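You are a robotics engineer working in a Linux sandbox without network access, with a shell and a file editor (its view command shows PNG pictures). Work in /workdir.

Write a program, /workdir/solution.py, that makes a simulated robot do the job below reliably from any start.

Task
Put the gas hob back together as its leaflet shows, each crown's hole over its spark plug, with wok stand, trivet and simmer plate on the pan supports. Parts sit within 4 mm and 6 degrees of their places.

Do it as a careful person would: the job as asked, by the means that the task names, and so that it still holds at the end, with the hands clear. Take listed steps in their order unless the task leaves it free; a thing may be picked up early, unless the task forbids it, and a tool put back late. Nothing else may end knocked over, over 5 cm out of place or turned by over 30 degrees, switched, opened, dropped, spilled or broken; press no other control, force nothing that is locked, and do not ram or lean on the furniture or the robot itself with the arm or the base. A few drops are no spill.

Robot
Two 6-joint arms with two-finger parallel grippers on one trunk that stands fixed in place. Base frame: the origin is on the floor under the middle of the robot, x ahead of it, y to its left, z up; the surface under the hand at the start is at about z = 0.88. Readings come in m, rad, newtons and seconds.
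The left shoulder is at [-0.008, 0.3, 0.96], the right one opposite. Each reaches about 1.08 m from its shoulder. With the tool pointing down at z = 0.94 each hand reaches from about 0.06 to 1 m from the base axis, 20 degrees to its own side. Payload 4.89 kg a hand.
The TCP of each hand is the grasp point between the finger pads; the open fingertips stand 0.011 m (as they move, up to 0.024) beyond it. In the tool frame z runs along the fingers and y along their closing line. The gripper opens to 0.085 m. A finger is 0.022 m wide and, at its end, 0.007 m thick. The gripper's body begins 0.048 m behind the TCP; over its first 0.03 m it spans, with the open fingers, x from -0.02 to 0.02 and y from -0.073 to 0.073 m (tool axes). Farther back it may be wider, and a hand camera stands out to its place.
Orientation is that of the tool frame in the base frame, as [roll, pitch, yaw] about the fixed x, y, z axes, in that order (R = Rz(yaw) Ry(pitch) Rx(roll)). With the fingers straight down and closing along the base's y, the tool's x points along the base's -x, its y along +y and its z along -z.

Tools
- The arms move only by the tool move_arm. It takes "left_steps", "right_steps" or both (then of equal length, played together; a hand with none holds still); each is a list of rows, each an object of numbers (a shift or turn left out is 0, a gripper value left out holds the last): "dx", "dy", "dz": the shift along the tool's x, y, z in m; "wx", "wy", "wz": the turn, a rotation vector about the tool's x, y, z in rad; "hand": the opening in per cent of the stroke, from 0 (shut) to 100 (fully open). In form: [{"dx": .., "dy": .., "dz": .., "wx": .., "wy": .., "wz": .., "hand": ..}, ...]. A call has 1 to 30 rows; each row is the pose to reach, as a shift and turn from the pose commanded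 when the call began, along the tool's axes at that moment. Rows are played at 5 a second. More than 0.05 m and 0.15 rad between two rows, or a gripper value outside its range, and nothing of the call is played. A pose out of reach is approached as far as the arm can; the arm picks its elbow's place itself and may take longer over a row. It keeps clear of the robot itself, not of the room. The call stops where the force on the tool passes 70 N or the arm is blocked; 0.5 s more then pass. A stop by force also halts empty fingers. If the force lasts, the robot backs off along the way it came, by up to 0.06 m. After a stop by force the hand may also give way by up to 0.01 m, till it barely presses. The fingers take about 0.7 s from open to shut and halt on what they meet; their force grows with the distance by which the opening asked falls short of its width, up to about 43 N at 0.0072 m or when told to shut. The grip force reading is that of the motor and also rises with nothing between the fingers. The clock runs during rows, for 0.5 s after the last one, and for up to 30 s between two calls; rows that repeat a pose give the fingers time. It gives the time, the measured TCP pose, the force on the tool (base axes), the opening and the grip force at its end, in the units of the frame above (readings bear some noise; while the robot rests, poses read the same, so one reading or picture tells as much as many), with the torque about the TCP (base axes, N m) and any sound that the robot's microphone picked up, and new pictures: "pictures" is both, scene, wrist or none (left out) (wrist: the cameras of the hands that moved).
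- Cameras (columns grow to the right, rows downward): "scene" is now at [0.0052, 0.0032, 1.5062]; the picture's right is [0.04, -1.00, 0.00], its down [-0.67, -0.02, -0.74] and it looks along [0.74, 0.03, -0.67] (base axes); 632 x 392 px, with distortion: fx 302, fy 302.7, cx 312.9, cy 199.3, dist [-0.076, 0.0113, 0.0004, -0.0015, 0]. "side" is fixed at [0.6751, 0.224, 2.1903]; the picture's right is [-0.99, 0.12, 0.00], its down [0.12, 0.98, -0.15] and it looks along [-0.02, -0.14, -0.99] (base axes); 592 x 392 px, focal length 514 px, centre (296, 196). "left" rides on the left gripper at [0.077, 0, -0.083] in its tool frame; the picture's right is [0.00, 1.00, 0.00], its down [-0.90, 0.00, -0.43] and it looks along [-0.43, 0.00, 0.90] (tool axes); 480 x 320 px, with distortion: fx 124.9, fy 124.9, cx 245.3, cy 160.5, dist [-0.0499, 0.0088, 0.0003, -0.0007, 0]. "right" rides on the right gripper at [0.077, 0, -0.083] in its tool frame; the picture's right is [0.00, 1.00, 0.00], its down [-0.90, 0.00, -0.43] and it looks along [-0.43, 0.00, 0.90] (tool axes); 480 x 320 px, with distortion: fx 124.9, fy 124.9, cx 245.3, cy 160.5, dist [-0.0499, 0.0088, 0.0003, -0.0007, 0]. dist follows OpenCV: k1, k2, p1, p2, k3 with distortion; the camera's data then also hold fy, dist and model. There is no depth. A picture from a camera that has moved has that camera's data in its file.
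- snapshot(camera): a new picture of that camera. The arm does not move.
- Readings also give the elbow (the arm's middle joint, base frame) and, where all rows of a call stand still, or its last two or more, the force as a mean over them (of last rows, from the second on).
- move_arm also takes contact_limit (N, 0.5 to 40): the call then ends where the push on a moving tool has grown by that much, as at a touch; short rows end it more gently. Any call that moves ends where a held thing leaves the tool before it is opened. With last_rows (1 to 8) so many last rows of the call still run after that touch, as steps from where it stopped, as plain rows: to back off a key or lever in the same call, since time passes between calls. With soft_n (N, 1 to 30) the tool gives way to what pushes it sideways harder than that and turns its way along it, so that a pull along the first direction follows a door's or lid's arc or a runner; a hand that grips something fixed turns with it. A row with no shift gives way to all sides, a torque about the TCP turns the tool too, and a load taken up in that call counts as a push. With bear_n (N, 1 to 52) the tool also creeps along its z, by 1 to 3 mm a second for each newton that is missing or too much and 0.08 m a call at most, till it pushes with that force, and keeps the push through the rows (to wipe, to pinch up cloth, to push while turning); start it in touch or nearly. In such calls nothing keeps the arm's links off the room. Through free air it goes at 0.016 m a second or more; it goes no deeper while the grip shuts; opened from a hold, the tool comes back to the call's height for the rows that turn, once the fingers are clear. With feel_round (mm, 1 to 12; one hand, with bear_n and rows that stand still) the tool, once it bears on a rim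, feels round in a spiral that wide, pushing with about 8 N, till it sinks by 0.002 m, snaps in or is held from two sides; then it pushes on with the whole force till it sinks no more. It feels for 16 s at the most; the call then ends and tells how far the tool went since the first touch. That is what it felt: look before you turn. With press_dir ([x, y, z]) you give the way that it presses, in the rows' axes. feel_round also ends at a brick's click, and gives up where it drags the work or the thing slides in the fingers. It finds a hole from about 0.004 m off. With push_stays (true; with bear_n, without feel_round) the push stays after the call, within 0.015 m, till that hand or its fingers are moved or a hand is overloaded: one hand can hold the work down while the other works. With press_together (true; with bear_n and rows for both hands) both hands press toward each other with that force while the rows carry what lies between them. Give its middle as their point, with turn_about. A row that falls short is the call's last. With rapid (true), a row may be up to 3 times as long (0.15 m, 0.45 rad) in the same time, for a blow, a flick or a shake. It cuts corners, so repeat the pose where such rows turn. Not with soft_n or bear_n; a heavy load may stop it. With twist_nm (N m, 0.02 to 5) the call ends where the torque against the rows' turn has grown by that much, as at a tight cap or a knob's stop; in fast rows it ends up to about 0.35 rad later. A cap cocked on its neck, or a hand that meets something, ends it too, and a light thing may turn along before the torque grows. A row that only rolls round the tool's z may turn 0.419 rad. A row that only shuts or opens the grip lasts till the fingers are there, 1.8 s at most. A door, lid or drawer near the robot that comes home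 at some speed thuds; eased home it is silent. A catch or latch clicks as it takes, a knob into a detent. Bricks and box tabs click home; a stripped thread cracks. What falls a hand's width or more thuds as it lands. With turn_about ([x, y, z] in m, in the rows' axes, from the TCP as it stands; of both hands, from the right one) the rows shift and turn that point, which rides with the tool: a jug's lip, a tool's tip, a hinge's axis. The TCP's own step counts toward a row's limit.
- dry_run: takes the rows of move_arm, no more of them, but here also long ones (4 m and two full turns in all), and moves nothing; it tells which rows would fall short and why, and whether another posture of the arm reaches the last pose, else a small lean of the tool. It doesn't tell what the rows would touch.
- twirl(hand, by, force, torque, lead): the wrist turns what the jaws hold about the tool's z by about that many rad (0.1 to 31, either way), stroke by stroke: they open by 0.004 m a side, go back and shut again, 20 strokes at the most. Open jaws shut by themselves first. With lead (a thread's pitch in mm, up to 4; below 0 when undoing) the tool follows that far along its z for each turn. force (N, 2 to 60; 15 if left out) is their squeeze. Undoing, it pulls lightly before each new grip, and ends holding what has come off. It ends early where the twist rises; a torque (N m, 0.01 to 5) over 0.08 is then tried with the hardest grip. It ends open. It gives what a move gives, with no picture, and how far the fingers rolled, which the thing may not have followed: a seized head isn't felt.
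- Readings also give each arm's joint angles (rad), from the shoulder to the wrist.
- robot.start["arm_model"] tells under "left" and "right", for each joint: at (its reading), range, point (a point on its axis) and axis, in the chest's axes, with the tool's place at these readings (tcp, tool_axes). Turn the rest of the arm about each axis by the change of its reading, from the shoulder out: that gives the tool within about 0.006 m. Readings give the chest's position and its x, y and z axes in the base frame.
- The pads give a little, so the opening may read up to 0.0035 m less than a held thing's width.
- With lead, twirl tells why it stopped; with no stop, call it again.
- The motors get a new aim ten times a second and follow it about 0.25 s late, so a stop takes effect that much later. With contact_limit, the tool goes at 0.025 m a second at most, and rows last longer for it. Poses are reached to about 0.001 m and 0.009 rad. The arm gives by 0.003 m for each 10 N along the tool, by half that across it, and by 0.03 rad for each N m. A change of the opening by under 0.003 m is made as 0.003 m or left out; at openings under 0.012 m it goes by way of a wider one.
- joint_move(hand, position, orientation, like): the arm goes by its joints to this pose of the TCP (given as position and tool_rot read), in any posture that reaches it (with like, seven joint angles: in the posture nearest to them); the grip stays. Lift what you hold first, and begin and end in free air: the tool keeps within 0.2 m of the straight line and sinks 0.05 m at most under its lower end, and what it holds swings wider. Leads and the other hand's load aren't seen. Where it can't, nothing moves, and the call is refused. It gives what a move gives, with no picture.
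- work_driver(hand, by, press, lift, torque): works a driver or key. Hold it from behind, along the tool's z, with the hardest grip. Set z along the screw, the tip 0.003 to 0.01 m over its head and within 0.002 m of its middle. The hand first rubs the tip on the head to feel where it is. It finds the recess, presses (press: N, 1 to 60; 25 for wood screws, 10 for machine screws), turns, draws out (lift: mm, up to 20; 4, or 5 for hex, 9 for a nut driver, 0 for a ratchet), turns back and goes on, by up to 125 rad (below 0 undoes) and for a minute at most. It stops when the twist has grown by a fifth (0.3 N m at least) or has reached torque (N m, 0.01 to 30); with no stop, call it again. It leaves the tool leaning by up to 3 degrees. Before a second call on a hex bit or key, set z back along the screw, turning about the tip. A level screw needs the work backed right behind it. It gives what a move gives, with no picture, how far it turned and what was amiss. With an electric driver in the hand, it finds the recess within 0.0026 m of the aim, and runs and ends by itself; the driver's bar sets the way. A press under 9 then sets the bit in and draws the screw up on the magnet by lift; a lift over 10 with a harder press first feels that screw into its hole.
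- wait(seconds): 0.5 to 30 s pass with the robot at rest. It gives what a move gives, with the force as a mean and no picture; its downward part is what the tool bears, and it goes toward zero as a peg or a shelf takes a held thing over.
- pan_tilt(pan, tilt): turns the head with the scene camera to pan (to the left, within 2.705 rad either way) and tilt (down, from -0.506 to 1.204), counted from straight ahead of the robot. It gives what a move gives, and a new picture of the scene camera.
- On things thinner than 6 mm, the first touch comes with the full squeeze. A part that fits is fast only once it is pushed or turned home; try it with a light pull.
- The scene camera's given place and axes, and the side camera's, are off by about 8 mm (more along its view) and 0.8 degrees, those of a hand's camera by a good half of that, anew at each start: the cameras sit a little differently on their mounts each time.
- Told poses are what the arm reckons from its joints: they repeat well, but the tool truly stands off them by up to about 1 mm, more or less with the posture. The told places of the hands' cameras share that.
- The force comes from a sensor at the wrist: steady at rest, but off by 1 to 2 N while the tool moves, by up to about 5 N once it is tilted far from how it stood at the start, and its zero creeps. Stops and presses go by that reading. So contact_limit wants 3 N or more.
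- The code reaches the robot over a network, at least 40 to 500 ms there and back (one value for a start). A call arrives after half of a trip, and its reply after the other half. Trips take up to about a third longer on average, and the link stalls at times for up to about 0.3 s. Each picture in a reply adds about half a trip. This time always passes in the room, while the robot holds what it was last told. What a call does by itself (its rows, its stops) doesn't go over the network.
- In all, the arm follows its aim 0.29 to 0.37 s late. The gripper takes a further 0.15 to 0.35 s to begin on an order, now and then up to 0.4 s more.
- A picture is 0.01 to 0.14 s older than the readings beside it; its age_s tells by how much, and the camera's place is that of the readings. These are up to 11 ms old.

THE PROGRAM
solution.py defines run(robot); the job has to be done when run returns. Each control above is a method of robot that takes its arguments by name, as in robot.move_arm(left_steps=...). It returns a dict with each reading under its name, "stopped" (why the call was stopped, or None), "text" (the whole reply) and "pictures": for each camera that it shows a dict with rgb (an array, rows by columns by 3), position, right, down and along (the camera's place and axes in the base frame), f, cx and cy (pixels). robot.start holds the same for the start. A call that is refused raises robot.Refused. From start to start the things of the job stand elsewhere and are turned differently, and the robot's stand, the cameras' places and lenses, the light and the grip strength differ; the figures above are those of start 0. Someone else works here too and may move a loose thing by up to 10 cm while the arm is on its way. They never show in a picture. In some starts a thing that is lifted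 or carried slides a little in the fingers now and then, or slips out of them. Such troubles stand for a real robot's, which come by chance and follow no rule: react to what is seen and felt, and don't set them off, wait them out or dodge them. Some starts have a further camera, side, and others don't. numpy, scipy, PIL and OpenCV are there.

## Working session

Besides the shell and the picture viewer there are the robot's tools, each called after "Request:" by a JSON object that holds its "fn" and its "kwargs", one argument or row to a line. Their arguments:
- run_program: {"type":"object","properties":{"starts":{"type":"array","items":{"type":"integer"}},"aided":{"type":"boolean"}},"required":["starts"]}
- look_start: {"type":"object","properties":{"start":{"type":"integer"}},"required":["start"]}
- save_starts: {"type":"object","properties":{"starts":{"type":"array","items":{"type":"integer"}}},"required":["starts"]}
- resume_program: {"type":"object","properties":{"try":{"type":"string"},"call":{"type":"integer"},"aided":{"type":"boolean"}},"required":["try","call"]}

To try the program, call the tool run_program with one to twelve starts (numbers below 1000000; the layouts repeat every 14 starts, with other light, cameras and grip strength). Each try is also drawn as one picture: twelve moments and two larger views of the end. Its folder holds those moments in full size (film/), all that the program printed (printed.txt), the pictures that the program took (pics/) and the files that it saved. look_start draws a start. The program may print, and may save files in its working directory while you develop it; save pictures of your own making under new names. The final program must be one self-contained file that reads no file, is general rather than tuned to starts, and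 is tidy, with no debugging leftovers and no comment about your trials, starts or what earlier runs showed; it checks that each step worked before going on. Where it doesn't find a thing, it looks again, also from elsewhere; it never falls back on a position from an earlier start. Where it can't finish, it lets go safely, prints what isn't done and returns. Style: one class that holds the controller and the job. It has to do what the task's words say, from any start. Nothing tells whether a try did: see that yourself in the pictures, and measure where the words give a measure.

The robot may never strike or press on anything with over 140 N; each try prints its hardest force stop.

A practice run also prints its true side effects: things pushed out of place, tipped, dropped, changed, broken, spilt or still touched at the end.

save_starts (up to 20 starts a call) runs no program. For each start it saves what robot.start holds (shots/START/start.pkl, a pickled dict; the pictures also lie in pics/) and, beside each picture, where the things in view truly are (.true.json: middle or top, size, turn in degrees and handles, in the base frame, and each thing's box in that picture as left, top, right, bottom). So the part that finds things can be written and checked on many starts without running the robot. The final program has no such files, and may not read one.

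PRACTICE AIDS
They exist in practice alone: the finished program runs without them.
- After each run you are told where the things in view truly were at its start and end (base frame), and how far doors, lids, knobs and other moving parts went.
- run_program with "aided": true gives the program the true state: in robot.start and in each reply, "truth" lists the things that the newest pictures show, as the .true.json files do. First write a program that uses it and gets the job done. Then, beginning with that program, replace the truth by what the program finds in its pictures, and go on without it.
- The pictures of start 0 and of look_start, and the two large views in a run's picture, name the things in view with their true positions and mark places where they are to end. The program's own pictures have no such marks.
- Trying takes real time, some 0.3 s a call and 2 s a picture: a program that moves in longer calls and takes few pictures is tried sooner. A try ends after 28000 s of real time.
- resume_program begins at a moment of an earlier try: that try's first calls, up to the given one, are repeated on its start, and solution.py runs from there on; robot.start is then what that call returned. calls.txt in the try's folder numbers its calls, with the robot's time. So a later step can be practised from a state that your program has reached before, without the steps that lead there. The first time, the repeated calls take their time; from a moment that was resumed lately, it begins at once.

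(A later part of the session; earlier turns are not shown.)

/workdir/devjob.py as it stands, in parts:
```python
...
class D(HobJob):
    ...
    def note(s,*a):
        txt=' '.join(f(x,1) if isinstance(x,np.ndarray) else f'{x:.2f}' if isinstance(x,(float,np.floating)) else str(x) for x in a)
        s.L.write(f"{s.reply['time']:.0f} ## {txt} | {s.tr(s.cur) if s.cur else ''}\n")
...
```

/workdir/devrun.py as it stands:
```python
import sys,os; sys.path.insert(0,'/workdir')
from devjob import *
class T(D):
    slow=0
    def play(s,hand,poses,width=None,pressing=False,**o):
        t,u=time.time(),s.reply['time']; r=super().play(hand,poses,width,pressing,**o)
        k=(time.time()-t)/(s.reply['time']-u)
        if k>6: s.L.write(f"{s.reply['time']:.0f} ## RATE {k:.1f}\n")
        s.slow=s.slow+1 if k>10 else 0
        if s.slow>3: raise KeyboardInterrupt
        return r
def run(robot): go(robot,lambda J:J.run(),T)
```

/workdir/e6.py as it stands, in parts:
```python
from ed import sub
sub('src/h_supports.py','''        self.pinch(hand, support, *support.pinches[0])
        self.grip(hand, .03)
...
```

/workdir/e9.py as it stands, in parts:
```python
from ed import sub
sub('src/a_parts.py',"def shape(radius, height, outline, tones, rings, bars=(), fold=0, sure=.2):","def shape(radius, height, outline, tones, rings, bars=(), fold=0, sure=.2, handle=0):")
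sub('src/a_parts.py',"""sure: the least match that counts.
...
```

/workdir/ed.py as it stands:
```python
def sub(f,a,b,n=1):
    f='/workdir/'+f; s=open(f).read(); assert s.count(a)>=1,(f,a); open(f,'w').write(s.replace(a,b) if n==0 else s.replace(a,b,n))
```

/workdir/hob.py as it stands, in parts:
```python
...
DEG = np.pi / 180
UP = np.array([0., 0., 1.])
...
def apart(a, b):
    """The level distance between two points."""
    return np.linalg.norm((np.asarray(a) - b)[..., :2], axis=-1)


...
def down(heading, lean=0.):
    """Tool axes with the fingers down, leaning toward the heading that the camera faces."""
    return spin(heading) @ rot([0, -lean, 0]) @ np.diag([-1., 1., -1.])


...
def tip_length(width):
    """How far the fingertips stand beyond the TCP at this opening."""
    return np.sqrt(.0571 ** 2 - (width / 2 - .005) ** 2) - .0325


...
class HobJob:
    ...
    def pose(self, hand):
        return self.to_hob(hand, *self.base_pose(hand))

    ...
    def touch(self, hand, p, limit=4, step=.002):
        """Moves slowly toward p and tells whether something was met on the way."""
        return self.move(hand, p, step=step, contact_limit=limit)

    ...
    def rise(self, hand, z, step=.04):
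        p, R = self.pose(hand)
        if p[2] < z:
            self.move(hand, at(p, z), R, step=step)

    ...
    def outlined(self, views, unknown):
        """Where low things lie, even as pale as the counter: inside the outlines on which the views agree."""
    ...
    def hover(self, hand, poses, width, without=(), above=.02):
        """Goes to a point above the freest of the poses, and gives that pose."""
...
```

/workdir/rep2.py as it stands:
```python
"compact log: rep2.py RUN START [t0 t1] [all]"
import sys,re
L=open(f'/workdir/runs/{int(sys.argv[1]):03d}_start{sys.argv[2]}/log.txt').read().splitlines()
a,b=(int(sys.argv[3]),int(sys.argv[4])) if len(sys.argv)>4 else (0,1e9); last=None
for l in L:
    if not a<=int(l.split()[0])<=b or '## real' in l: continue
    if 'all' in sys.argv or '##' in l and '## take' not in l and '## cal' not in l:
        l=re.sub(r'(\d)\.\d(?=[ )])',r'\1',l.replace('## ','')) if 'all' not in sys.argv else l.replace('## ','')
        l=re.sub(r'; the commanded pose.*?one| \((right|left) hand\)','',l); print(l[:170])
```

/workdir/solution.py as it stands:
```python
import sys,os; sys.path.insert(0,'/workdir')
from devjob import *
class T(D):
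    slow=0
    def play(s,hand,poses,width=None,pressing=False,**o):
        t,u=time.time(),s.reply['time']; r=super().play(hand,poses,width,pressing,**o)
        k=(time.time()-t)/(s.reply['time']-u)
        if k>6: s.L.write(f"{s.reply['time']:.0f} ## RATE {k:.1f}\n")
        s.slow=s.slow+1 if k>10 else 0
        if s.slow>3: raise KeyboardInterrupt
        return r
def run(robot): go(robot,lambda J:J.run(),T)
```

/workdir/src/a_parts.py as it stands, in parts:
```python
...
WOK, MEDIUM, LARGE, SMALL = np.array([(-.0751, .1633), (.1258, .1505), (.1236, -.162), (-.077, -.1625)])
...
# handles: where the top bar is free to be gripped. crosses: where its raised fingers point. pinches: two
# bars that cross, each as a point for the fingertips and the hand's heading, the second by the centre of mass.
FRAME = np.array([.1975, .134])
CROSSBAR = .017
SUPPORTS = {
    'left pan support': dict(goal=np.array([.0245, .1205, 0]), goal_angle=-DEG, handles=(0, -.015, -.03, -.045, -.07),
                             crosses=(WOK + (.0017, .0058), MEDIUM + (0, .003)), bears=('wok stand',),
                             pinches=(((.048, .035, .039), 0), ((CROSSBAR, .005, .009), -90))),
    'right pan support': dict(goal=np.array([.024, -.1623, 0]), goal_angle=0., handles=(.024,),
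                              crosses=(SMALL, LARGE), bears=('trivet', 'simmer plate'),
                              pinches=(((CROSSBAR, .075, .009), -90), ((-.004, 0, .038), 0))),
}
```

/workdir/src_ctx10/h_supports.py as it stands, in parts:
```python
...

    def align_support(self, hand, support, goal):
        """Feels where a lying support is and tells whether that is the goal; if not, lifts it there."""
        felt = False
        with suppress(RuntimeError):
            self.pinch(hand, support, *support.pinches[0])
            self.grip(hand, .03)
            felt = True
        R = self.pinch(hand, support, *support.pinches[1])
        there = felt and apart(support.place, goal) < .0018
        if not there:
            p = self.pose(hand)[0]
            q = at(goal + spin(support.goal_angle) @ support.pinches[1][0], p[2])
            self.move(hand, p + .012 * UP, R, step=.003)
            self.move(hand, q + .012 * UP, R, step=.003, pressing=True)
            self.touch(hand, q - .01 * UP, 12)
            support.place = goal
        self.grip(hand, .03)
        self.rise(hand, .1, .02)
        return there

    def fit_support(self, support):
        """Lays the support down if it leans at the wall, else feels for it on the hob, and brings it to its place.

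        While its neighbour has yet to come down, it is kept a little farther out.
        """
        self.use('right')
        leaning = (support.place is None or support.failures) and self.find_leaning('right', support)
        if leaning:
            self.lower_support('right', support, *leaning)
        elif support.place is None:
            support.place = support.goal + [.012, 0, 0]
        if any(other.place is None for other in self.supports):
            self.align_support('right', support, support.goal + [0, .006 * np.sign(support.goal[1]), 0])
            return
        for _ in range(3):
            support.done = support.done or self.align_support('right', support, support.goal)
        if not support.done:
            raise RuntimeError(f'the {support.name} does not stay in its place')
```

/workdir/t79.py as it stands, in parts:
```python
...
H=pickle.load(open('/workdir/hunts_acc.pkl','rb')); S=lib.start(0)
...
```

```bash
cd /workdir && python rep2.py 49 180 700 1100 | cut -c1-170 | grep -v 'pinch\|nudge'; python rep2.py 48 148 700 1500 | cut -c1-170| grep -v 'pinch\|nudge'; grep -h '## take' runs/049*/log.txt runs/048*/log.txt | awk '$6>3{print $4,$6,$8,$10,$11,$12,$13}' | sort -k2 -n | tail -30
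```

```text
753 CARRY left pan support (24 126 0) | (25 127 29) y-91 t0
818 CARRY trivet (-261 415 0) | (-259 416 8) y-84 t0
870 check trivet 0.46 (0 0) -0.57 | (-75 -161 53) y-91 t1
870 CARRY simmer plate (-365 484 0) | (-351 484 10) y132 t0
880 TROUBLE no arm can get at the simmer plate | (-351 484 10) y132 t0
885 CARRY wok stand (-334 645 0) | (-334 646 21) y-87 t0
932 check wok stand 0.57 (0 1) 0.43 | (-73 170 67) y-91 t0
932 CARRY simmer plate (-365 484 0) | (-351 484 10) y132 t0
976 check simmer plate 0.39 (0 -0) 0.50 | (115 -153 54) y-89 t1
976 CARRY trivet (-77 -162 45) | (-75 -161 53) y-91 t1
980 check trivet 0.42 (1 -0) 0.00 | (-75 -161 53) y-91 t1
980 CARRY simmer plate (123 -162 45) | (115 -153 54) y-89 t1
984 check simmer plate 0.39 (0 -1) 0.50 | (115 -153 54) y-89 t1
984 CARRY wok stand (-73 169 46) | (-73 170 67) y-91 t0
988 check wok stand 0.60 (0 0) 0.43 | (-73 170 67) y-91 t0
709 check large crown 0.07 0.02 | (122 -161 30) y-94 t0
709 CARRY left pan support  | (300 110 197) y-89 t104
719 leaning 0.61 (336 111 390) 14.53 | (300 110 197) y-89 t104
780 CARRY right pan support  | (300 -172 198) y-88 t104
791 leaning 0.71 (330 -169 392) 13.31 | (300 -172 198) y-88 t104
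881 CARRY left pan support (24 126 0) | (25 126 29) y-91 t0
947 CARRY trivet (-288 393 0) | (-290 392 8) y-91 t0
1000 check trivet 0.37 (0 -0) 89.07 | (-76 -162 53) y-90 t1
1000 CARRY simmer plate (-373 480 0) | (-361 481 10) y134 t0
1009 TROUBLE no arm can get at the simmer plate | (-361 481 10) y134 t0
1014 CARRY wok stand (-324 633 0) | (-324 634 21) y-92 t0
1060 check wok stand 0.54 (0 0) 0.43 | (-72 169 67) y-91 t0
1060 CARRY simmer plate (-374 481 0) | (-361 481 10) y134 t0
1105 check simmer plate 0.31 (0 0) -0.65 | (115 -153 54) y-89 t1
1105 CARRY trivet (-77 -162 45) | (-76 -162 53) y-90 t1
1109 check trivet 0.46 (0 0) 0.00 | (-76 -162 53) y-90 t1
1109 CARRY simmer plate (123 -162 45) | (115 -153 54) y-89 t1
1112 check simmer plate 0.31 (0 0) -0.07 | (115 -153 54) y-89 t1
1112 CARRY wok stand (-73 169 46) | (-72 169 67) y-91 t0
1117 check wok stand 0.63 (0 0) 0.43 | (-72 169 67) y-91 t0
left 7.50 0.00 (-306.3 635.8 10.0) 273.00
right 8.08 0.00 (-71.3 147.5 41.5) 0.00
left 16.02 0.00 (-304.5 619.6 9.5) 283.50
right 21.76 0.00 (-334.5 462.8 0.0) 40.50
right 41.28 0.00 (-102.4 160.7 55.5) 238.50
right 65.21 0.00 (-73.5 168.1 56.0) 232.50
right 65.70 0.00 (-79.8 168.4 55.0) 226.50
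right 66.14 0.00 (-93.5 165.9 55.5) 232.50
```

```bash
cd /workdir && python - <<'E'
from ed import sub
sub('src/a_parts.py','''# bars that cross, each as a point for the fingertips and the hand's heading, the second by the centre of mass.
''','''# bars that cross, each as a point for the fingertips and the hand's heading, the second by the centre of mass.
# probe: a free point on top of the crossbar.
''')
sub('src/a_parts.py','''dict(goal=np.array([.0245, .1205, 0]), goal_angle=-DEG, handles=(0, -.015, -.03, -.045, -.07),
                             crosses=(WOK + (.0017, .0058), MEDIUM + (0, .003)), bears=('wok stand',),
''','''dict(goal=np.array([.0245, .1212, 0]), goal_angle=-.5 * DEG, bears=('wok stand',),
                             handles=(0, -.015, -.03, -.045, -.07), probe=(CROSSBAR, .005, .019),
                             crosses=(WOK + (.0017, .0058), MEDIUM + (0, .003)),
''')
sub('src/a_parts.py','''goal_angle=0., handles=(.024,),
                              crosses=(SMALL, LARGE), bears=('trivet', 'simmer plate'),
''','''goal_angle=0., bears=('trivet', 'simmer plate'),
                              handles=(.024,), probe=(CROSSBAR, .075, .019), crosses=(SMALL, LARGE),
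''')
sub('src/h_supports.py','''    def fit_support(self, support):
''','''    def lies_flat(self, hand, support):
        """Feels whether the support stands on the glass, and not partly on its neighbour or on a knob."""
        top = support.place + support.probe + tip_length(0) * UP
        self.hover(hand, [(top, down(a * DEG)) for a in (90, -90)], 0, above=.015)
        self.touch(hand, top - .005 * UP, 3)
        excess = self.pose(hand)[0][2] - top[2]
        self.note('flat', excess * 1e3)
        self.rise(hand, .1, .02)
        return excess < .002

    def fit_support(self, support):
''')
sub('src/h_supports.py','''    def align_support(self, hand, support, goal):
        """Feels where a lying support is and tells whether that is the goal; if not, lifts it there."""
''','''    def align_support(self, hand, support, goal, anyway=False):
        """Feels where a lying support is and tells whether that is the goal; if not, lifts it there."""
''')
sub('src/h_supports.py','''        there = felt and apart(support.place, goal) < .0018
''','''        there = felt and not anyway and apart(support.place, goal) < .0018
''')
sub('src/h_supports.py','''        if any(other.place is None for other in self.supports):
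            self.align_support('right', support, support.goal + [0, .006 * np.sign(support.goal[1]), 0])
            return
        for _ in range(3):
            support.done = support.done or self.align_support('right', support, support.goal)
        if not support.done:
            raise RuntimeError(f'the {support.name} does not stay in its place')
''','''        outward = np.array([0, np.sign(support.goal[1]), 0])
        if any(other.place is None for other in self.supports):
            self.align_support('right', support, support.goal + .006 * outward)
            return
        goal = support.goal
        for _ in range(4):
            if self.align_support('right', support, goal):
                support.done = self.lies_flat('right', support)
                if support.done:
                    return
                goal = support.goal + [.001, 0, 0] + .001 * outward
                self.align_support('right', support, goal, anyway=True)
        raise RuntimeError(f'the {support.name} does not stay in its place')
''')
E
python build.py
cat mock.py | head -30; python t13.py 0 12 9 2>&1 | cut -c1-400
```

```text
"""kinematic stand-in: checks reach, row limits, link heights"""
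from dev import *
import lib
class Bot:
    class Refused(Exception): pass
    def __init__(s,n): s.start=lib.start(n%14); s.r=dict(s.start); s.J=HobJob(s); s.n=0; s.t=0; s.low=9; s.log=[]
    def move_arm(s,**kw):
        h='left' if 'left_steps' in kw else 'right'; J=s.J; J.reply=s.r; p0,R0=J.pose(h); rows=kw[h+'_steps']; assert 1<=len(rows)<=30
        pp,Rp=p0,R0; s.r=r=dict(s.r); q0=J.joints(h)
        for x in rows:
            p=p0+R0@[x.get(k,0) for k in('dx','dy','dz')]; R=R0@rot([x.get(k,0) for k in('wx','wy','wz')])
            assert np.linalg.norm(p-pp)<.0501 and np.linalg.norm(rotvec(Rp.T@R))<.1501,('row',np.linalg.norm(p-pp),np.linalg.norm(rotvec(Rp.T@R)))
            q=J.solve(h,p,R)
            if q is None: print('  UNREACH',h,p,R[:,2]); q=q0
            if abs(q-q0).max()>.6: print('  JUMP',h,p,q-q0)
            q0=q; pp,Rp=p,R; s.log.append((h,p,R,q))
            if 'hand' in x: r[h+'_grip_width']=x['hand']*.00085
        pb,Rb=J.to_base(h,p,R); r[h+'_position']=pb; r[h+'_tool_rot']=Rotation.from_matrix(Rb).as_euler('xyz'); r[h+'_joint angles']=np.insert(q,2,0)
        r['stopped']=None; s.n+=1; s.t+=len(rows)*.2+.8; r['time']=s.t; return r
def frame(J,n):
    R,t=lib.toK(n)
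    for a in J.arms.values(): a.origin=R@[.7305,-.39,.88]+t; a.yaw=np.arctan2(R[1,0],R[0,0])
0 34 wcr:l8/0.3 scr:r0/0.3 lcr:r10/0.5 mcr:l8/2.5->0.02,0.48 mcr:r0/0.5 mca:r0/0.0 wri:r0/0.0 wca:r0/0.0 sca:r8/0.2 ttr:r0/0.0 wst:r0/0.0 spl:r0/0.2
12 21 wcr:r0/0.0 scr:r0/0.1 mcr:r0/0.1 lcr:r10/0.5 mca:r0/0.0 sca:r0/0.0 wri:r0/0.0 wca:r0/0.0 wst:r0/0.0 ttr:r0/0.0 spl:r0/0.2
9 20 wcr:r0/0.0 scr:r0/0.0 mcr:r0/0.2 lcr:r10/0.5 mca:r0/0.0 sca:r0/0.0 wri:r0/0.0 wca:r0/0.0 wst:r0/0.0 ttr:r0/0.0 spl:r0/0.2
```

```bash
cd /workdir && cp devrun.py solution.py && rm -f hunts_all.pkl hunt_w*.pkl && df -h /workdir | tail -1
```

```text
/dev/vda        252G  9.3G   72G  12% /
```

Request:
{"fn": "run_program", "kwargs": {
  "starts": [147,155,180,182,183,184,187,188,191,192],
  "aided": true
}}

```text
start 147: the program ran to its end; ended at 1177 s after 413 calls; force stops 0; side effects: none; picture: runs/050_start147/film.png
truly, at the start (base frame, m): medium burner crown middle [0.91, 0.28, 0.889], turned 3.0 degrees; medium burner cap middle [0.809, 0.088, 0.882], turned -90.0 degrees; wok burner crown middle [0.656, 0.42, 0.891], turned -95.0 degrees; wok centre cap middle [0.607, 0.211, 0.882], turned -92.0 degrees; wok burner ring middle [0.606, 0.123, 0.883], turned -92.0 degrees; large burner crown middle [0.795, 0.244, 0.889], turned -153.0 degrees; large burner cap middle [0.738, 0.137, 0.882], turned -90.0 degrees; small burner crown middle [0.552, 0.284, 0.89], turned -15.0 degrees; small burner cap middle [0.839, 0.148, 0.882], turned -90.0 degrees; left pan support middle [1.031, -0.13, 1.077], turned -89.0 degrees; right pan support middle [1.031, -0.41, 1.078], turned -90.0 degrees; wok stand middle [0.424, 0.396, 0.901], turned -91.0 degrees; brass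 trivet middle [0.438, 0.148, 0.888], turned -95.0 degrees; simmer plate middle [0.393, 0.259, 0.89], turned 160.0 degrees; soap bar middle [0.659, 0.293, 0.893], turned -36.0 degrees; steel wool scourer middle [0.786, 0.332, 0.896]
truly, at the end (base frame, m): medium burner crown middle [0.856, -0.09, 0.9], turned -28.0 degrees; medium burner cap middle [0.856, -0.089, 0.91], turned -91.0 degrees; wok burner crown middle [0.654, -0.076, 0.904], turned -88.0 degrees; wok centre cap middle [0.654, -0.076, 0.915], turned -93.0 degrees; wok burner ring middle [0.653, -0.076, 0.916], turned -90.0 degrees; large burner crown middle [0.853, -0.403, 0.9], turned -18.0 degrees; large burner cap middle [0.854, -0.401, 0.91], turned -97.0 degrees; small burner crown middle [0.653, -0.402, 0.897], turned -15.0 degrees; small burner cap middle [0.653, -0.402, 0.908], turned -91.0 degrees; left pan support middle [0.756, -0.119, 0.909], turned -91.0 degrees; right pan support middle [0.755, -0.402, 0.907], turned -90.0 degrees; wok stand middle [0.657, -0.07, 0.947], turned -90.0 degrees; brass trivet middle [0.654, -0.402, 0.933], turned -90.0 degrees; simmer plate middle [0.846, -0.393, 0.934], turned -89.0 degrees; large burner knob middle [0.533, -0.42, 0.896], turned to 0.0 degrees (shut 0.0, open 270.0); small burner knob middle [0.533, -0.36, 0.896], turned to -0.0 degrees (shut 0.0, open 270.0)
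truly, parts that move: large burner knob turns from 0 (shut) to 270 (open) degrees: 0 at the start, 0 to 0 on the way, 0 at the end; medium burner knob turns from 0 (shut) to 270 (open) degrees: 0 at the start, 0 to 0 on the way, 0 at the end; wok burner knob turns from 0 (shut) to 270 (open) degrees: 0 at the start, 0 to 0 on the way, 0 at the end; small burner knob turns from 0 (shut) to 270 (open) degrees: 0 at the start, 0 to 0 on the way, -0 at the end; top pan unit pan drawer slides from 0 (shut) to 475 (open) mm: 0 at the start, 0 to 0 on the way, 0 at the end; gas cock turns from 90 (shut) to 0 (open) degrees: 90 at the start, 90 to 90 on the way, 90 at the end
The hob is back together.

start 155: the program ran to its end; ended at 1906 s after 750 calls; force stops 0; side effects: none; picture: runs/050_start155/film.png
truly, at the start (base frame, m): medium burner crown middle [0.914, 0.178, 0.889], turned 154.0 degrees; medium burner cap middle [0.809, -0.012, 0.882], turned -90.0 degrees; wok burner crown middle [0.673, 0.297, 0.891], turned -90.0 degrees; wok centre cap middle [0.518, 0.272, 0.882], turned 19.0 degrees; wok burner ring middle [0.589, 0.048, 0.883], turned 83.0 degrees; large burner crown middle [0.795, 0.143, 0.889], turned -153.0 degrees; large burner cap middle [0.738, 0.037, 0.882], turned -90.0 degrees; small burner crown middle [0.559, 0.171, 0.89], turned -27.0 degrees; small burner cap middle [0.839, 0.048, 0.882], turned -90.0 degrees; left pan support middle [1.031, -0.23, 1.077], turned -89.0 degrees; right pan support middle [1.031, -0.511, 1.078], turned -90.0 degrees; wok stand middle [0.352, 0.308, 0.901], turned -84.0 degrees; brass trivet middle [0.44, 0.048, 0.888], turned -90.0 degrees; simmer plate middle [0.359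, 0.129, 0.89], turned 142.0 degrees; hood fan switch middle [0.614, -0.276, 1.609], slid to 0.0 (shut 0.0, open 0.028)
truly, at the end (base frame, m): medium burner crown middle [0.856, -0.19, 0.9], turned -28.0 degrees; medium burner cap middle [0.856, -0.189, 0.91], turned -89.0 degrees; wok burner crown middle [0.657, -0.177, 0.904], turned -79.0 degrees; wok centre cap middle [0.657, -0.177, 0.915], turned 26.0 degrees; wok burner ring middle [0.629, -0.175, 0.921], turned 70.0 degrees; large burner crown middle [0.854, -0.503, 0.9], turned -18.0 degrees; large burner cap middle [0.853, -0.502, 0.91], turned -82.0 degrees; small burner crown middle [0.654, -0.503, 0.897], turned -16.0 degrees; small burner cap middle [0.654, -0.502, 0.908], turned -90.0 degrees; left pan support middle [0.756, -0.218, 0.917], turned -90.0 degrees; right pan support middle [0.755, -0.502, 0.907], turned -90.0 degrees; wok stand middle [0.352, 0.308, 0.901], turned -84.0 degrees; brass trivet middle [0.44, 0.048, 0.888], turned -90.0 degrees; simmer plate middle [0.359, 0.129, 0.89], turned 142.0 degrees; top pan unit pan drawer middle [0.725, -0.306, 0.756], slid to 0.0 (shut 0.0, open 0.475); dark wooden spoon middle [0.952, 0.013, 0.99], turned -163.0 degrees
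truly, parts that move: hood fan switch slides from 0 (shut) to 28 (open) mm: 0 at the start, 0 to 0 on the way, 0 at the end; large burner knob turns from 0 (shut) to 270 (open) degrees: 0 at the start, 0 to 0 on the way, 0 at the end; small burner knob turns from 0 (shut) to 270 (open) degrees: 0 at the start, 0 to 0 on the way, 0 at the end; medium burner knob turns from 0 (shut) to 270 (open) degrees: 0 at the start, 0 to 0 on the way, 0 at the end; wok burner knob turns from 0 (shut) to 270 (open) degrees: 0 at the start, 0 to 0 on the way, 0 at the end; top pan unit pan drawer slides from 0 (shut) to 475 (open) mm: 0 at the start, 0 to 0 on the way, 0 at the end; gas cock turns from 90 (shut) to 0 (open) degrees: 90 at the start, 90 to 90 on the way, 90 at the end; kettle lid turns from 0 (shut) to 82 (open) degrees: -0 at the start, -0 to -0 on the way, -0 at the end
CAP ['trivet', 'simmer plate', 'wok stand', 'left pan support']

start 180: the program ran to its end; ended at 1070 s after 392 calls; force stops 0; side effects: none; picture: runs/050_start180/film.png
truly, at the start (base frame, m): medium burner crown middle [0.921, -0.469, 0.889], turned -113.0 degrees; medium burner cap middle [0.705, -0.51, 0.882], turned -135.0 degrees; wok burner crown middle [0.827, -0.195, 0.891], turned -135.0 degrees; wok centre cap middle [0.744, -0.087, 0.882], turned 145.0 degrees; wok burner ring middle [0.592, -0.348, 0.883], turned -135.0 degrees; large burner crown middle [0.805, -0.39, 0.889], turned 162.0 degrees; large burner cap middle [0.689, -0.425, 0.882], turned -135.0 degrees; small burner crown middle [0.671, -0.176, 0.89], turned -30.0 degrees; small burner cap middle [0.769, -0.488, 0.882], turned -135.0 degrees; left pan support middle [0.709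, -0.821, 1.077], turned -134.0 degrees; right pan support middle [0.51, -1.019, 1.078], turned -135.0 degrees; wok stand middle [0.638, 0.007, 0.901], turned -132.0 degrees; brass trivet middle [0.528, -0.208, 0.888], turned -129.0 degrees; simmer plate middle [0.511, -0.095, 0.89], turned 87.0 degrees; medium burner knob middle [0.278, -0.547, 0.896], turned to 0.0 degrees (shut 0.0, open 270.0); wok burner knob middle [0.236, -0.589, 0.896], turned to 0.0 degrees (shut 0.0, open 270.0)
truly, at the end (base frame, m): medium burner crown middle [0.613, -0.668, 0.9], turned -72.0 degrees; medium burner cap middle [0.614, -0.669, 0.91], turned -135.0 degrees; wok burner crown middle [0.482, -0.517, 0.904], turned -133.0 degrees; wok centre cap middle [0.482, -0.516, 0.915], turned 143.0 degrees; wok burner ring middle [0.482, -0.516, 0.916], turned -136.0 degrees; large burner crown middle [0.39, -0.888, 0.9], turned -65.0 degrees; large burner cap middle [0.391, -0.887, 0.91], turned -140.0 degrees; small burner crown middle [0.249, -0.746, 0.897], turned -61.0 degrees; small burner cap middle [0.249, -0.746, 0.908], turned -135.0 degrees; left pan support middle [0.521, -0.618, 0.909], turned -135.0 degrees; right pan support middle [0.321, -0.818, 0.907], turned -135.0 degrees; wok stand middle [0.485, -0.515, 0.947], turned -135.0 degrees; brass trivet middle [0.249, -0.747, 0.933], turned -136.0 degrees; simmer plate middle [0.391, -0.876, 0.934], turned -134.0 degrees; medium burner knob middle [0.278, -0.547, 0.896], turned to 0.0 degrees (shut 0.0, open 270.0); wok burner knob middle [0.236, -0.589, 0.896], turned to 0.0 degrees (shut 0.0, open 270.0)
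truly, parts that move: medium burner knob turns from 0 (shut) to 270 (open) degrees: 0 at the start, 0 to 0 on the way, 0 at the end; wok burner knob turns from 0 (shut) to 270 (open) degrees: 0 at the start, 0 to 0 on the way, 0 at the end; large burner knob turns from 0 (shut) to 270 (open) degrees: 0 at the start, 0 to 0 on the way, 0 at the end; small burner knob turns from 0 (shut) to 270 (open) degrees: 0 at the start, 0 to 0 on the way, 0 at the end; top pan unit pan drawer slides from 0 (shut) to 475 (open) mm: 0 at the start, 0 to 0 on the way, 0 at the end; gas cock turns from 90 (shut) to 0 (open) degrees: 90 at the start, 90 to 90 on the way, 90 at the end; kettle switch turns from 0 (shut) to 14 (open) degrees: 0 at the start, 0 to 0 on the way, 0 at the end
The hob is back together.

start 182: the program ran to its end; ended at 1140 s after 421 calls; force stops 0; side effects: none; picture: runs/050_start182/film.png
truly, at the start (base frame, m): medium burner crown middle [0.909, 0.172, 0.889], turned 86.0 degrees; medium burner cap middle [0.809, -0.062, 0.882], turned -90.0 degrees; wok burner crown middle [0.665, 0.255, 0.891], turned -98.0 degrees; wok centre cap middle [0.613, 0.06, 0.882], turned -90.0 degrees; wok burner ring middle [0.615, -0.028, 0.883], turned -90.0 degrees; large burner crown middle [0.795, 0.094, 0.889], turned -153.0 degrees; large burner cap middle [0.738, -0.013, 0.882], turned -90.0 degrees; small burner crown middle [0.536, 0.148, 0.89], turned -10.0 degrees; small burner cap middle [0.839, -0.002, 0.882], turned -90.0 degrees; left pan support middle [1.031, -0.28, 1.077], turned -89.0 degrees; right pan support middle [1.031, -0.56, 1.078], turned -90.0 degrees; wok stand middle [0.4, 0.252, 0.901], turned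 -77.0 degrees; brass trivet middle [0.454, 0.015, 0.888], turned -93.0 degrees; simmer plate middle [0.364, 0.103, 0.89], turned 133.0 degrees
truly, at the end (base frame, m): medium burner crown middle [0.856, -0.239, 0.9], turned -27.0 degrees; medium burner cap middle [0.856, -0.238, 0.91], turned -90.0 degrees; wok burner crown middle [0.655, -0.227, 0.904], turned -87.0 degrees; wok centre cap middle [0.655, -0.227, 0.915], turned -90.0 degrees; wok burner ring middle [0.655, -0.227, 0.916], turned -90.0 degrees; large burner crown middle [0.853, -0.553, 0.9], turned -19.0 degrees; large burner cap middle [0.854, -0.551, 0.91], turned -85.0 degrees; small burner crown middle [0.654, -0.553, 0.897], turned -16.0 degrees; small burner cap middle [0.655, -0.552, 0.908], turned -90.0 degrees; left pan support middle [0.756, -0.269, 0.909], turned -90.0 degrees; right pan support middle [0.756, -0.552, 0.907], turned -90.0 degrees; wok stand middle [0.657, -0.221, 0.947], turned -91.0 degrees; brass trivet middle [0.654, -0.552, 0.933], turned -90.0 degrees; simmer plate middle [0.846, -0.543, 0.934], turned -89.0 degrees; large burner knob middle [0.533, -0.57, 0.896], turned to 0.0 degrees (shut 0.0, open 270.0); small burner knob middle [0.533, -0.51, 0.896], turned to 0.0 degrees (shut 0.0, open 270.0)
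truly, parts that move: large burner knob turns from 0 (shut) to 270 (open) degrees: 0 at the start, 0 to 0 on the way, 0 at the end; small burner knob turns from 0 (shut) to 270 (open) degrees: 0 at the start, 0 to 0 on the way, 0 at the end; medium burner knob turns from 0 (shut) to 270 (open) degrees: 0 at the start, 0 to 0 on the way, 0 at the end; wok burner knob turns from 0 (shut) to 270 (open) degrees: 0 at the start, 0 to 0 on the way, 0 at the end; top pan unit pan drawer slides from 0 (shut) to 475 (open) mm: 0 at the start, 0 to 0 on the way, 0 at the end; gas cock turns from 90 (shut) to 0 (open) degrees: 90 at the start, 90 to 90 on the way, 90 at the end; kettle lid turns from 0 (shut) to 82 (open) degrees: -0 at the start, -0 to -0 on the way, -0 at the end
The hob is back together.

start 183: the program ran to its end; ended at 1032 s after 382 calls; force stops 0; side effects: none; picture: runs/050_start183/film.png
truly, at the start (base frame, m): medium burner crown middle [0.914, 0.178, 0.889], turned 154.0 degrees; medium burner cap middle [0.809, -0.012, 0.882], turned -90.0 degrees; wok burner crown middle [0.673, 0.297, 0.891], turned -90.0 degrees; wok centre cap middle [0.518, 0.272, 0.882], turned 19.0 degrees; wok burner ring middle [0.589, 0.048, 0.883], turned 83.0 degrees; large burner crown middle [0.795, 0.143, 0.889], turned -153.0 degrees; large burner cap middle [0.738, 0.037, 0.882], turned -90.0 degrees; small burner crown middle [0.559, 0.171, 0.89], turned -27.0 degrees; small burner cap middle [0.839, 0.048, 0.882], turned -90.0 degrees; left pan support middle [1.031, -0.23, 1.077], turned -89.0 degrees; right pan support middle [1.031, -0.511, 1.078], turned -90.0 degrees; wok stand middle [0.352, 0.308, 0.901], turned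 -84.0 degrees; brass trivet middle [0.44, 0.048, 0.888], turned -90.0 degrees; simmer plate middle [0.359, 0.129, 0.89], turned 142.0 degrees; soap bar middle [0.66, 0.193, 0.893], turned -36.0 degrees; medium burner knob middle [0.533, -0.34, 0.896], turned to 0.0 degrees (shut 0.0, open 270.0)
truly, at the end (base frame, m): medium burner crown middle [0.857, -0.189, 0.9], turned -27.0 degrees; medium burner cap middle [0.857, -0.189, 0.91], turned -90.0 degrees; wok burner crown middle [0.656, -0.178, 0.904], turned -88.0 degrees; wok centre cap middle [0.657, -0.178, 0.915], turned 19.0 degrees; wok burner ring middle [0.657, -0.177, 0.916], turned 82.0 degrees; large burner crown middle [0.854, -0.503, 0.9], turned -18.0 degrees; large burner cap middle [0.854, -0.501, 0.91], turned -88.0 degrees; small burner crown middle [0.654, -0.503, 0.897], turned -15.0 degrees; small burner cap middle [0.654, -0.502, 0.908], turned -90.0 degrees; left pan support middle [0.756, -0.219, 0.909], turned -90.0 degrees; right pan support middle [0.755, -0.502, 0.907], turned -90.0 degrees; wok stand middle [0.658, -0.171, 0.947], turned -90.0 degrees; brass trivet middle [0.654, -0.502, 0.933], turned -90.0 degrees; simmer plate middle [0.846, -0.493, 0.934], turned -89.0 degrees; large burner knob middle [0.533, -0.52, 0.896], turned to 0.0 degrees (shut 0.0, open 270.0); small burner knob middle [0.533, -0.46, 0.896], turned to 0.0 degrees (shut 0.0, open 270.0)
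truly, parts that move: medium burner knob turns from 0 (shut) to 270 (open) degrees: 0 at the start, 0 to 0 on the way, 0 at the end; large burner knob turns from 0 (shut) to 270 (open) degrees: 0 at the start, 0 to 0 on the way, 0 at the end; small burner knob turns from 0 (shut) to 270 (open) degrees: 0 at the start, 0 to 0 on the way, 0 at the end; wok burner knob turns from 0 (shut) to 270 (open) degrees: 0 at the start, 0 to 0 on the way, 0 at the end; top pan unit pan drawer slides from 0 (shut) to 475 (open) mm: 0 at the start, 0 to 0 on the way, 0 at the end; gas cock turns from 90 (shut) to 0 (open) degrees: 90 at the start, 90 to 90 on the way, 90 at the end; kettle lid turns from 0 (shut) to 82 (open) degrees: -0 at the start, -0 to -0 on the way, -0 at the end
The hob is back together.

start 184: the program ran to its end; ended at 1270 s after 447 calls; force stops 0; side effects: none; picture: runs/050_start184/film.png
truly, at the start (base frame, m): medium burner crown middle [0.91, 0.338, 0.889], turned -175.0 degrees; medium burner cap middle [0.827, 0.098, 0.882], turned -94.0 degrees; wok burner crown middle [0.65, 0.443, 0.891], turned -89.0 degrees; wok centre cap middle [0.54, 0.42, 0.882], turned 8.0 degrees; wok burner ring middle [0.615, 0.122, 0.883], turned -90.0 degrees; large burner crown middle [0.795, 0.243, 0.889], turned -153.0 degrees; large burner cap middle [0.738, 0.137, 0.882], turned -90.0 degrees; small burner crown middle [0.546, 0.322, 0.89], turned -12.0 degrees; small burner cap middle [0.938, 0.244, 0.882], turned -148.0 degrees; left pan support middle [1.031, -0.13, 1.077], turned -89.0 degrees; right pan support middle [1.031, -0.411, 1.078], turned -90.0 degrees; wok stand middle [0.346, 0.406, 0.901], turned -80.0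 degrees; brass trivet middle [0.47, 0.172, 0.888], turned -106.0 degrees; simmer plate middle [0.347, 0.233, 0.89], turned 135.0 degrees; hood fan switch middle [0.614, -0.176, 1.609], slid to 0.0 (shut 0.0, open 0.028); soap bar middle [0.66, 0.293, 0.893], turned -36.0 degrees
truly, at the end (base frame, m): medium burner crown middle [0.856, -0.09, 0.9], turned -27.0 degrees; medium burner cap middle [0.857, -0.089, 0.91], turned -94.0 degrees; wok burner crown middle [0.656, -0.077, 0.904], turned -87.0 degrees; wok centre cap middle [0.656, -0.077, 0.916], turned 8.0 degrees; wok burner ring middle [0.656, -0.076, 0.916], turned -89.0 degrees; large burner crown middle [0.853, -0.403, 0.9], turned -20.0 degrees; large burner cap middle [0.853, -0.402, 0.91], turned -98.0 degrees; small burner crown middle [0.653, -0.402, 0.897], turned -16.0 degrees; small burner cap middle [0.652, -0.402, 0.908], turned -148.0 degrees; left pan support middle [0.755, -0.119, 0.909], turned -91.0 degrees; right pan support middle [0.754, -0.402, 0.907], turned -90.0 degrees; wok stand middle [0.657, -0.071, 0.947], turned -91.0 degrees; brass trivet middle [0.653, -0.402, 0.933], turned -90.0 degrees; simmer plate middle [0.845, -0.394, 0.934], turned -89.0 degrees; large burner knob middle [0.533, -0.42, 0.896], turned to 0.0 degrees (shut 0.0, open 270.0); hob leaflet middle [0.498, 0.667, 1.014], turned -14.0 degrees
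truly, parts that move: hood fan switch slides from 0 (shut) to 28 (open) mm: 0 at the start, 0 to 0 on the way, 0 at the end; large burner knob turns from 0 (shut) to 270 (open) degrees: 0 at the start, 0 to 0 on the way, 0 at the end; small burner knob turns from 0 (shut) to 270 (open) degrees: 0 at the start, 0 to 0 on the way, 0 at the end; medium burner knob turns from 0 (shut) to 270 (open) degrees: 0 at the start, 0 to 0 on the way, 0 at the end; wok burner knob turns from 0 (shut) to 270 (open) degrees: 0 at the start, 0 to 0 on the way, 0 at the end; top pan unit pan drawer slides from 0 (shut) to 475 (open) mm: 0 at the start, 0 to 0 on the way, 0 at the end; gas cock turns from 90 (shut) to 0 (open) degrees: 90 at the start, 90 to 90 on the way, 90 at the end; kettle lid turns from 0 (shut) to 82 (open) degrees: -0 at the start, -0 to -0 on the way, -0 at the end
The hob is back together.

start 187: the program ran to its end; ended at 1333 s after 434 calls; force stops 0; side effects: none; picture: runs/050_start187/film.png
truly, at the start (base frame, m): medium burner crown middle [0.918, 0.26, 0.889], turned 97.0 degrees; medium burner cap middle [0.809, 0.088, 0.882], turned -90.0 degrees; wok burner crown middle [0.651, 0.408, 0.891], turned -82.0 degrees; wok centre cap middle [0.613, 0.21, 0.882], turned -90.0 degrees; wok burner ring middle [0.615, 0.122, 0.883], turned -90.0 degrees; large burner crown middle [0.795, 0.243, 0.889], turned -153.0 degrees; large burner cap middle [0.738, 0.137, 0.882], turned -90.0 degrees; small burner crown middle [0.545, 0.292, 0.89], turned -4.0 degrees; small burner cap middle [0.839, 0.148, 0.882], turned -90.0 degrees; left pan support middle [1.031, -0.13, 1.077], turned -89.0 degrees; right pan support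 middle [1.031, -0.411, 1.078], turned -90.0 degrees; wok stand middle [0.477, 0.415, 0.901], turned -88.0 degrees; brass trivet middle [0.46, 0.176, 0.888], turned -78.0 degrees; simmer plate middle [0.367, 0.281, 0.89], turned 146.0 degrees; medium burner knob middle [0.533, -0.24, 0.896], turned to 0.0 degrees (shut 0.0, open 270.0); wok burner knob middle [0.533, -0.3, 0.896], turned to 0.0 degrees (shut 0.0, open 270.0)
truly, at the end (base frame, m): medium burner crown middle [0.856, -0.089, 0.9], turned -29.0 degrees; medium burner cap middle [0.856, -0.09, 0.91], turned -89.0 degrees; wok burner crown middle [0.656, -0.077, 0.904], turned -89.0 degrees; wok centre cap middle [0.656, -0.077, 0.916], turned -90.0 degrees; wok burner ring middle [0.656, -0.076, 0.917], turned -89.0 degrees; large burner crown middle [0.853, -0.403, 0.9], turned -20.0 degrees; large burner cap middle [0.854, -0.401, 0.91], turned -97.0 degrees; small burner crown middle [0.654, -0.403, 0.897], turned -15.0 degrees; small burner cap middle [0.654, -0.402, 0.908], turned -90.0 degrees; left pan support middle [0.755, -0.119, 0.909], turned -91.0 degrees; right pan support middle [0.756, -0.402, 0.907], turned -90.0 degrees; wok stand middle [0.657, -0.071, 0.947], turned -90.0 degrees; brass trivet middle [0.654, -0.402, 0.933], turned -90.0 degrees; simmer plate middle [0.846, -0.393, 0.934], turned -90.0 degrees; large burner knob middle [0.533, -0.42, 0.896], turned to 0.0 degrees (shut 0.0, open 270.0); small burner knob middle [0.533, -0.36, 0.896], turned to 0.0 degrees (shut 0.0, open 270.0)
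truly, parts that move: medium burner knob turns from 0 (shut) to 270 (open) degrees: 0 at the start, 0 to 0 on the way, 0 at the end; wok burner knob turns from 0 (shut) to 270 (open) degrees: 0 at the start, 0 to 0 on the way, 0 at the end; large burner knob turns from 0 (shut) to 270 (open) degrees: 0 at the start, 0 to 0 on the way, 0 at the end; small burner knob turns from 0 (shut) to 270 (open) degrees: 0 at the start, 0 to 0 on the way, 0 at the end; top pan unit pan drawer slides from 0 (shut) to 475 (open) mm: 0 at the start, 0 to 0 on the way, 0 at the end; gas cock turns from 90 (shut) to 0 (open) degrees: 90 at the start, 90 to 90 on the way, 90 at the end; kettle lid turns from 0 (shut) to 82 (open) degrees: -0 at the start, -0 to -0 on the way, -0 at the end
The hob is back together.

start 188: the program ran to its end; ended at 1232 s after 414 calls; force stops 0; side effects: none; picture: runs/050_start188/film.png
truly, at the start (base frame, m): medium burner crown middle [0.918, 0.237, 0.889], turned -117.0 degrees; medium burner cap middle [0.809, 0.038, 0.882], turned -90.0 degrees; wok burner crown middle [0.673, 0.347, 0.891], turned -90.0 degrees; wok centre cap middle [0.613, 0.16, 0.882], turned -90.0 degrees; wok burner ring middle [0.615, 0.072, 0.883], turned -90.0 degrees; large burner crown middle [0.795, 0.193, 0.889], turned -153.0 degrees; large burner cap middle [0.738, 0.087, 0.882], turned -90.0 degrees; small burner crown middle [0.544, 0.208, 0.89], turned 4.0 degrees; small burner cap middle [0.839, 0.098, 0.882], turned -90.0 degrees; left pan support middle [1.031, -0.18, 1.077], turned -89.0 degrees; right pan support middle [1.031, -0.461, 1.078], turned -90.0 degrees; wok stand middle [0.377, 0.352, 0.901], turned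 -83.0 degrees; brass trivet middle [0.451, 0.118, 0.888], turned -91.0 degrees; simmer plate middle [0.376, 0.21, 0.89], turned 150.0 degrees; hood fan switch middle [0.614, -0.226, 1.609], slid to 0.0 (shut 0.0, open 0.028); hood light switch middle [0.614, -0.326, 1.609], slid to 0.0 (shut 0.0, open 0.028)
truly, at the end (base frame, m): medium burner crown middle [0.856, -0.139, 0.9], turned -27.0 degrees; medium burner cap middle [0.857, -0.139, 0.91], turned -90.0 degrees; wok burner crown middle [0.656, -0.125, 0.904], turned -90.0 degrees; wok centre cap middle [0.655, -0.125, 0.915], turned -90.0 degrees; wok burner ring middle [0.656, -0.125, 0.916], turned -92.0 degrees; large burner crown middle [0.854, -0.453, 0.9], turned -18.0 degrees; large burner cap middle [0.853, -0.451, 0.91], turned -82.0 degrees; small burner crown middle [0.654, -0.452, 0.897], turned -16.0 degrees; small burner cap middle [0.654, -0.453, 0.908], turned -90.0 degrees; left pan support middle [0.756, -0.169, 0.909], turned -91.0 degrees; right pan support middle [0.755, -0.452, 0.907], turned -90.0 degrees; wok stand middle [0.657, -0.121, 0.947], turned -91.0 degrees; brass trivet middle [0.654, -0.452, 0.933], turned -89.0 degrees; simmer plate middle [0.846, -0.444, 0.934], turned -89.0 degrees; large burner knob middle [0.533, -0.47, 0.896], turned to 0.0 degrees (shut 0.0, open 270.0); small burner knob middle [0.533, -0.41, 0.896], turned to 0.0 degrees (shut 0.0, open 270.0)
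truly, parts that move: hood fan switch slides from 0 (shut) to 28 (open) mm: 0 at the start, 0 to 0 on the way, 0 at the end; hood light switch slides from 0 (shut) to 28 (open) mm: 0 at the start, 0 to 0 on the way, 0 at the end; large burner knob turns from 0 (shut) to 270 (open) degrees: 0 at the start, 0 to 0 on the way, 0 at the end; small burner knob turns from 0 (shut) to 270 (open) degrees: 0 at the start, 0 to 0 on the way, 0 at the end; medium burner knob turns from 0 (shut) to 270 (open) degrees: 0 at the start, 0 to 0 on the way, 0 at the end; wok burner knob turns from 0 (shut) to 270 (open) degrees: 0 at the start, 0 to 0 on the way, 0 at the end; top pan unit pan drawer slides from 0 (shut) to 475 (open) mm: 0 at the start, 0 to 0 on the way, 0 at the end; kettle lid turns from 0 (shut) to 82 (open) degrees: -0 at the start, -0 to -0 on the way, -0 at the end
The hob is back together.

start 191: the program ran to its end; ended at 1145 s after 380 calls; force stops 0; side effects: none; picture: runs/050_start191/film.png
truly, at the start (base frame, m): medium burner crown middle [0.898, -0.476, 0.889], turned 47.0 degrees; medium burner cap middle [0.705, -0.51, 0.882], turned -135.0 degrees; wok burner crown middle [0.849, -0.167, 0.891], turned -136.0 degrees; wok centre cap middle [0.764, -0.09, 0.882], turned 25.0 degrees; wok burner ring middle [0.592, -0.348, 0.883], turned -135.0 degrees; large burner crown middle [0.809, -0.392, 0.889], turned 158.0 degrees; large burner cap middle [0.689, -0.425, 0.882], turned -135.0 degrees; small burner crown middle [0.658, -0.219, 0.89], turned -43.0 degrees; small burner cap middle [0.769, -0.488, 0.882], turned -135.0 degrees; left pan support middle [0.709, -0.821, 1.077], turned -134.0 degrees;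 right pan support middle [0.51, -1.019, 1.078], turned -135.0 degrees; wok stand middle [0.622, 0.031, 0.901], turned -136.0 degrees; brass trivet middle [0.518, -0.21, 0.888], turned -139.0 degrees; simmer plate middle [0.519, -0.093, 0.89], turned 108.0 degrees; hood fan switch middle [0.38, -0.558, 1.609], slid to 0.0 (shut 0.0, open 0.028); hood light switch middle [0.31, -0.629, 1.609], slid to 0.0 (shut 0.0, open 0.028)
truly, at the end (base frame, m): medium burner crown middle [0.613, -0.669, 0.9], turned -73.0 degrees; medium burner cap middle [0.613, -0.669, 0.91], turned -134.0 degrees; wok burner crown middle [0.479, -0.518, 0.904], turned -128.0 degrees; wok centre cap middle [0.479, -0.518, 0.915], turned 25.0 degrees; wok burner ring middle [0.478, -0.518, 0.916], turned -132.0 degrees; large burner crown middle [0.39, -0.887, 0.9], turned -64.0 degrees; large burner cap middle [0.398, -0.881, 0.911], turned -131.0 degrees; small burner crown middle [0.248, -0.746, 0.897], turned -61.0 degrees; small burner cap middle [0.248, -0.746, 0.908], turned -135.0 degrees; left pan support middle [0.521, -0.618, 0.909], turned -136.0 degrees; right pan support middle [0.32, -0.818, 0.907], turned -135.0 degrees; wok stand middle [0.485, -0.515, 0.947], turned -136.0 degrees; brass trivet middle [0.248, -0.747, 0.933], turned -135.0 degrees; simmer plate middle [0.391, -0.876, 0.934], turned -134.0 degrees; medium burner knob middle [0.278, -0.547, 0.896], turned to 0.0 degrees (shut 0.0, open 270.0); wok burner knob middle [0.236, -0.589, 0.896], turned to 0.0 degrees (shut 0.0, open 270.0)
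truly, parts that move: hood fan switch slides from 0 (shut) to 28 (open) mm: 0 at the start, 0 to 0 on the way, 0 at the end; hood light switch slides from 0 (shut) to 28 (open) mm: 0 at the start, 0 to 0 on the way, 0 at the end; medium burner knob turns from 0 (shut) to 270 (open) degrees: 0 at the start, 0 to 0 on the way, 0 at the end; wok burner knob turns from 0 (shut) to 270 (open) degrees: 0 at the start, 0 to 0 on the way, 0 at the end; top pan unit pan drawer slides from 0 (shut) to 475 (open) mm: 0 at the start, 0 to 0 on the way, 0 at the end; large burner knob turns from 0 (shut) to 270 (open) degrees: 0 at the start, 0 to 0 on the way, 0 at the end; small burner knob turns from 0 (shut) to 270 (open) degrees: 0 at the start, 0 to 0 on the way, 0 at the end; gas cock turns from 90 (shut) to 0 (open) degrees: 90 at the start, 90 to 90 on the way, 90 at the end
The hob is back together.

start 192: the program ran to its end; ended at 1278 s after 416 calls; force stops 0; side effects: none; picture: runs/050_start192/film.png
truly, at the start (base frame, m): medium burner crown middle [0.918, 0.195, 0.889], turned 89.0 degrees; medium burner cap middle [0.809, 0.038, 0.882], turned -90.0 degrees; wok burner crown middle [0.673, 0.347, 0.891], turned -90.0 degrees; wok centre cap middle [0.529, 0.383, 0.882], turned 31.0 degrees; wok burner ring middle [0.609, 0.086, 0.883], turned -93.0 degrees; large burner crown middle [0.795, 0.193, 0.889], turned -153.0 degrees; large burner cap middle [0.738, 0.087, 0.882], turned -90.0 degrees; small burner crown middle [0.555, 0.237, 0.89], turned 25.0 degrees; small burner cap middle [0.839, 0.098, 0.882], turned -90.0 degrees; left pan support middle [1.031, -0.18, 1.077], turned -89.0 degrees; right pan support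 middle [1.031, -0.461, 1.078], turned -90.0 degrees; wok stand middle [0.38, 0.353, 0.901], turned -78.0 degrees; brass trivet middle [0.468, 0.101, 0.888], turned -99.0 degrees; simmer plate middle [0.392, 0.2, 0.89], turned 117.0 degrees; medium burner knob middle [0.533, -0.29, 0.896], turned to 0.0 degrees (shut 0.0, open 270.0); wok burner knob middle [0.533, -0.35, 0.896], turned to 0.0 degrees (shut 0.0, open 270.0)
truly, at the end (base frame, m): medium burner crown middle [0.856, -0.14, 0.9], turned -27.0 degrees; medium burner cap middle [0.856, -0.14, 0.91], turned -90.0 degrees; wok burner crown middle [0.656, -0.128, 0.904], turned -90.0 degrees; wok centre cap middle [0.657, -0.128, 0.915], turned 30.0 degrees; wok burner ring middle [0.657, -0.128, 0.916], turned -92.0 degrees; large burner crown middle [0.854, -0.453, 0.9], turned -18.0 degrees; large burner cap middle [0.853, -0.451, 0.91], turned -83.0 degrees; small burner crown middle [0.654, -0.453, 0.897], turned -15.0 degrees; small burner cap middle [0.653, -0.453, 0.908], turned -90.0 degrees; left pan support middle [0.756, -0.169, 0.909], turned -90.0 degrees; right pan support middle [0.755, -0.452, 0.907], turned -90.0 degrees; wok stand middle [0.658, -0.121, 0.947], turned -90.0 degrees; brass trivet middle [0.654, -0.452, 0.933], turned -90.0 degrees; simmer plate middle [0.845, -0.444, 0.934], turned -90.0 degrees; large burner knob middle [0.533, -0.47, 0.896], turned to 0.0 degrees (shut 0.0, open 270.0); small burner knob middle [0.533, -0.41, 0.896], turned to 0.0 degrees (shut 0.0, open 270.0)
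truly, parts that move: medium burner knob turns from 0 (shut) to 270 (open) degrees: 0 at the start, 0 to 0 on the way, 0 at the end; wok burner knob turns from 0 (shut) to 270 (open) degrees: 0 at the start, 0 to 0 on the way, 0 at the end; large burner knob turns from 0 (shut) to 270 (open) degrees: 0 at the start, 0 to 0 on the way, 0 at the end; small burner knob turns from 0 (shut) to 270 (open) degrees: 0 at the start, 0 to 0 on the way, 0 at the end; top pan unit pan drawer slides from 0 (shut) to 475 (open) mm: 0 at the start, 0 to 0 on the way, 0 at the end; gas cock turns from 90 (shut) to 0 (open) degrees: 90 at the start, 90 to 90 on the way, 90 at the end; kettle lid turns from 0 (shut) to 82 (open) degrees: -0 at the start, -0 to -0 on the way, -0 at the end; kettle switch turns from 0 (shut) to 14 (open) degrees: 0 at the start, 0 to 0 on the way, 0 at the end
The hob is back together.
```

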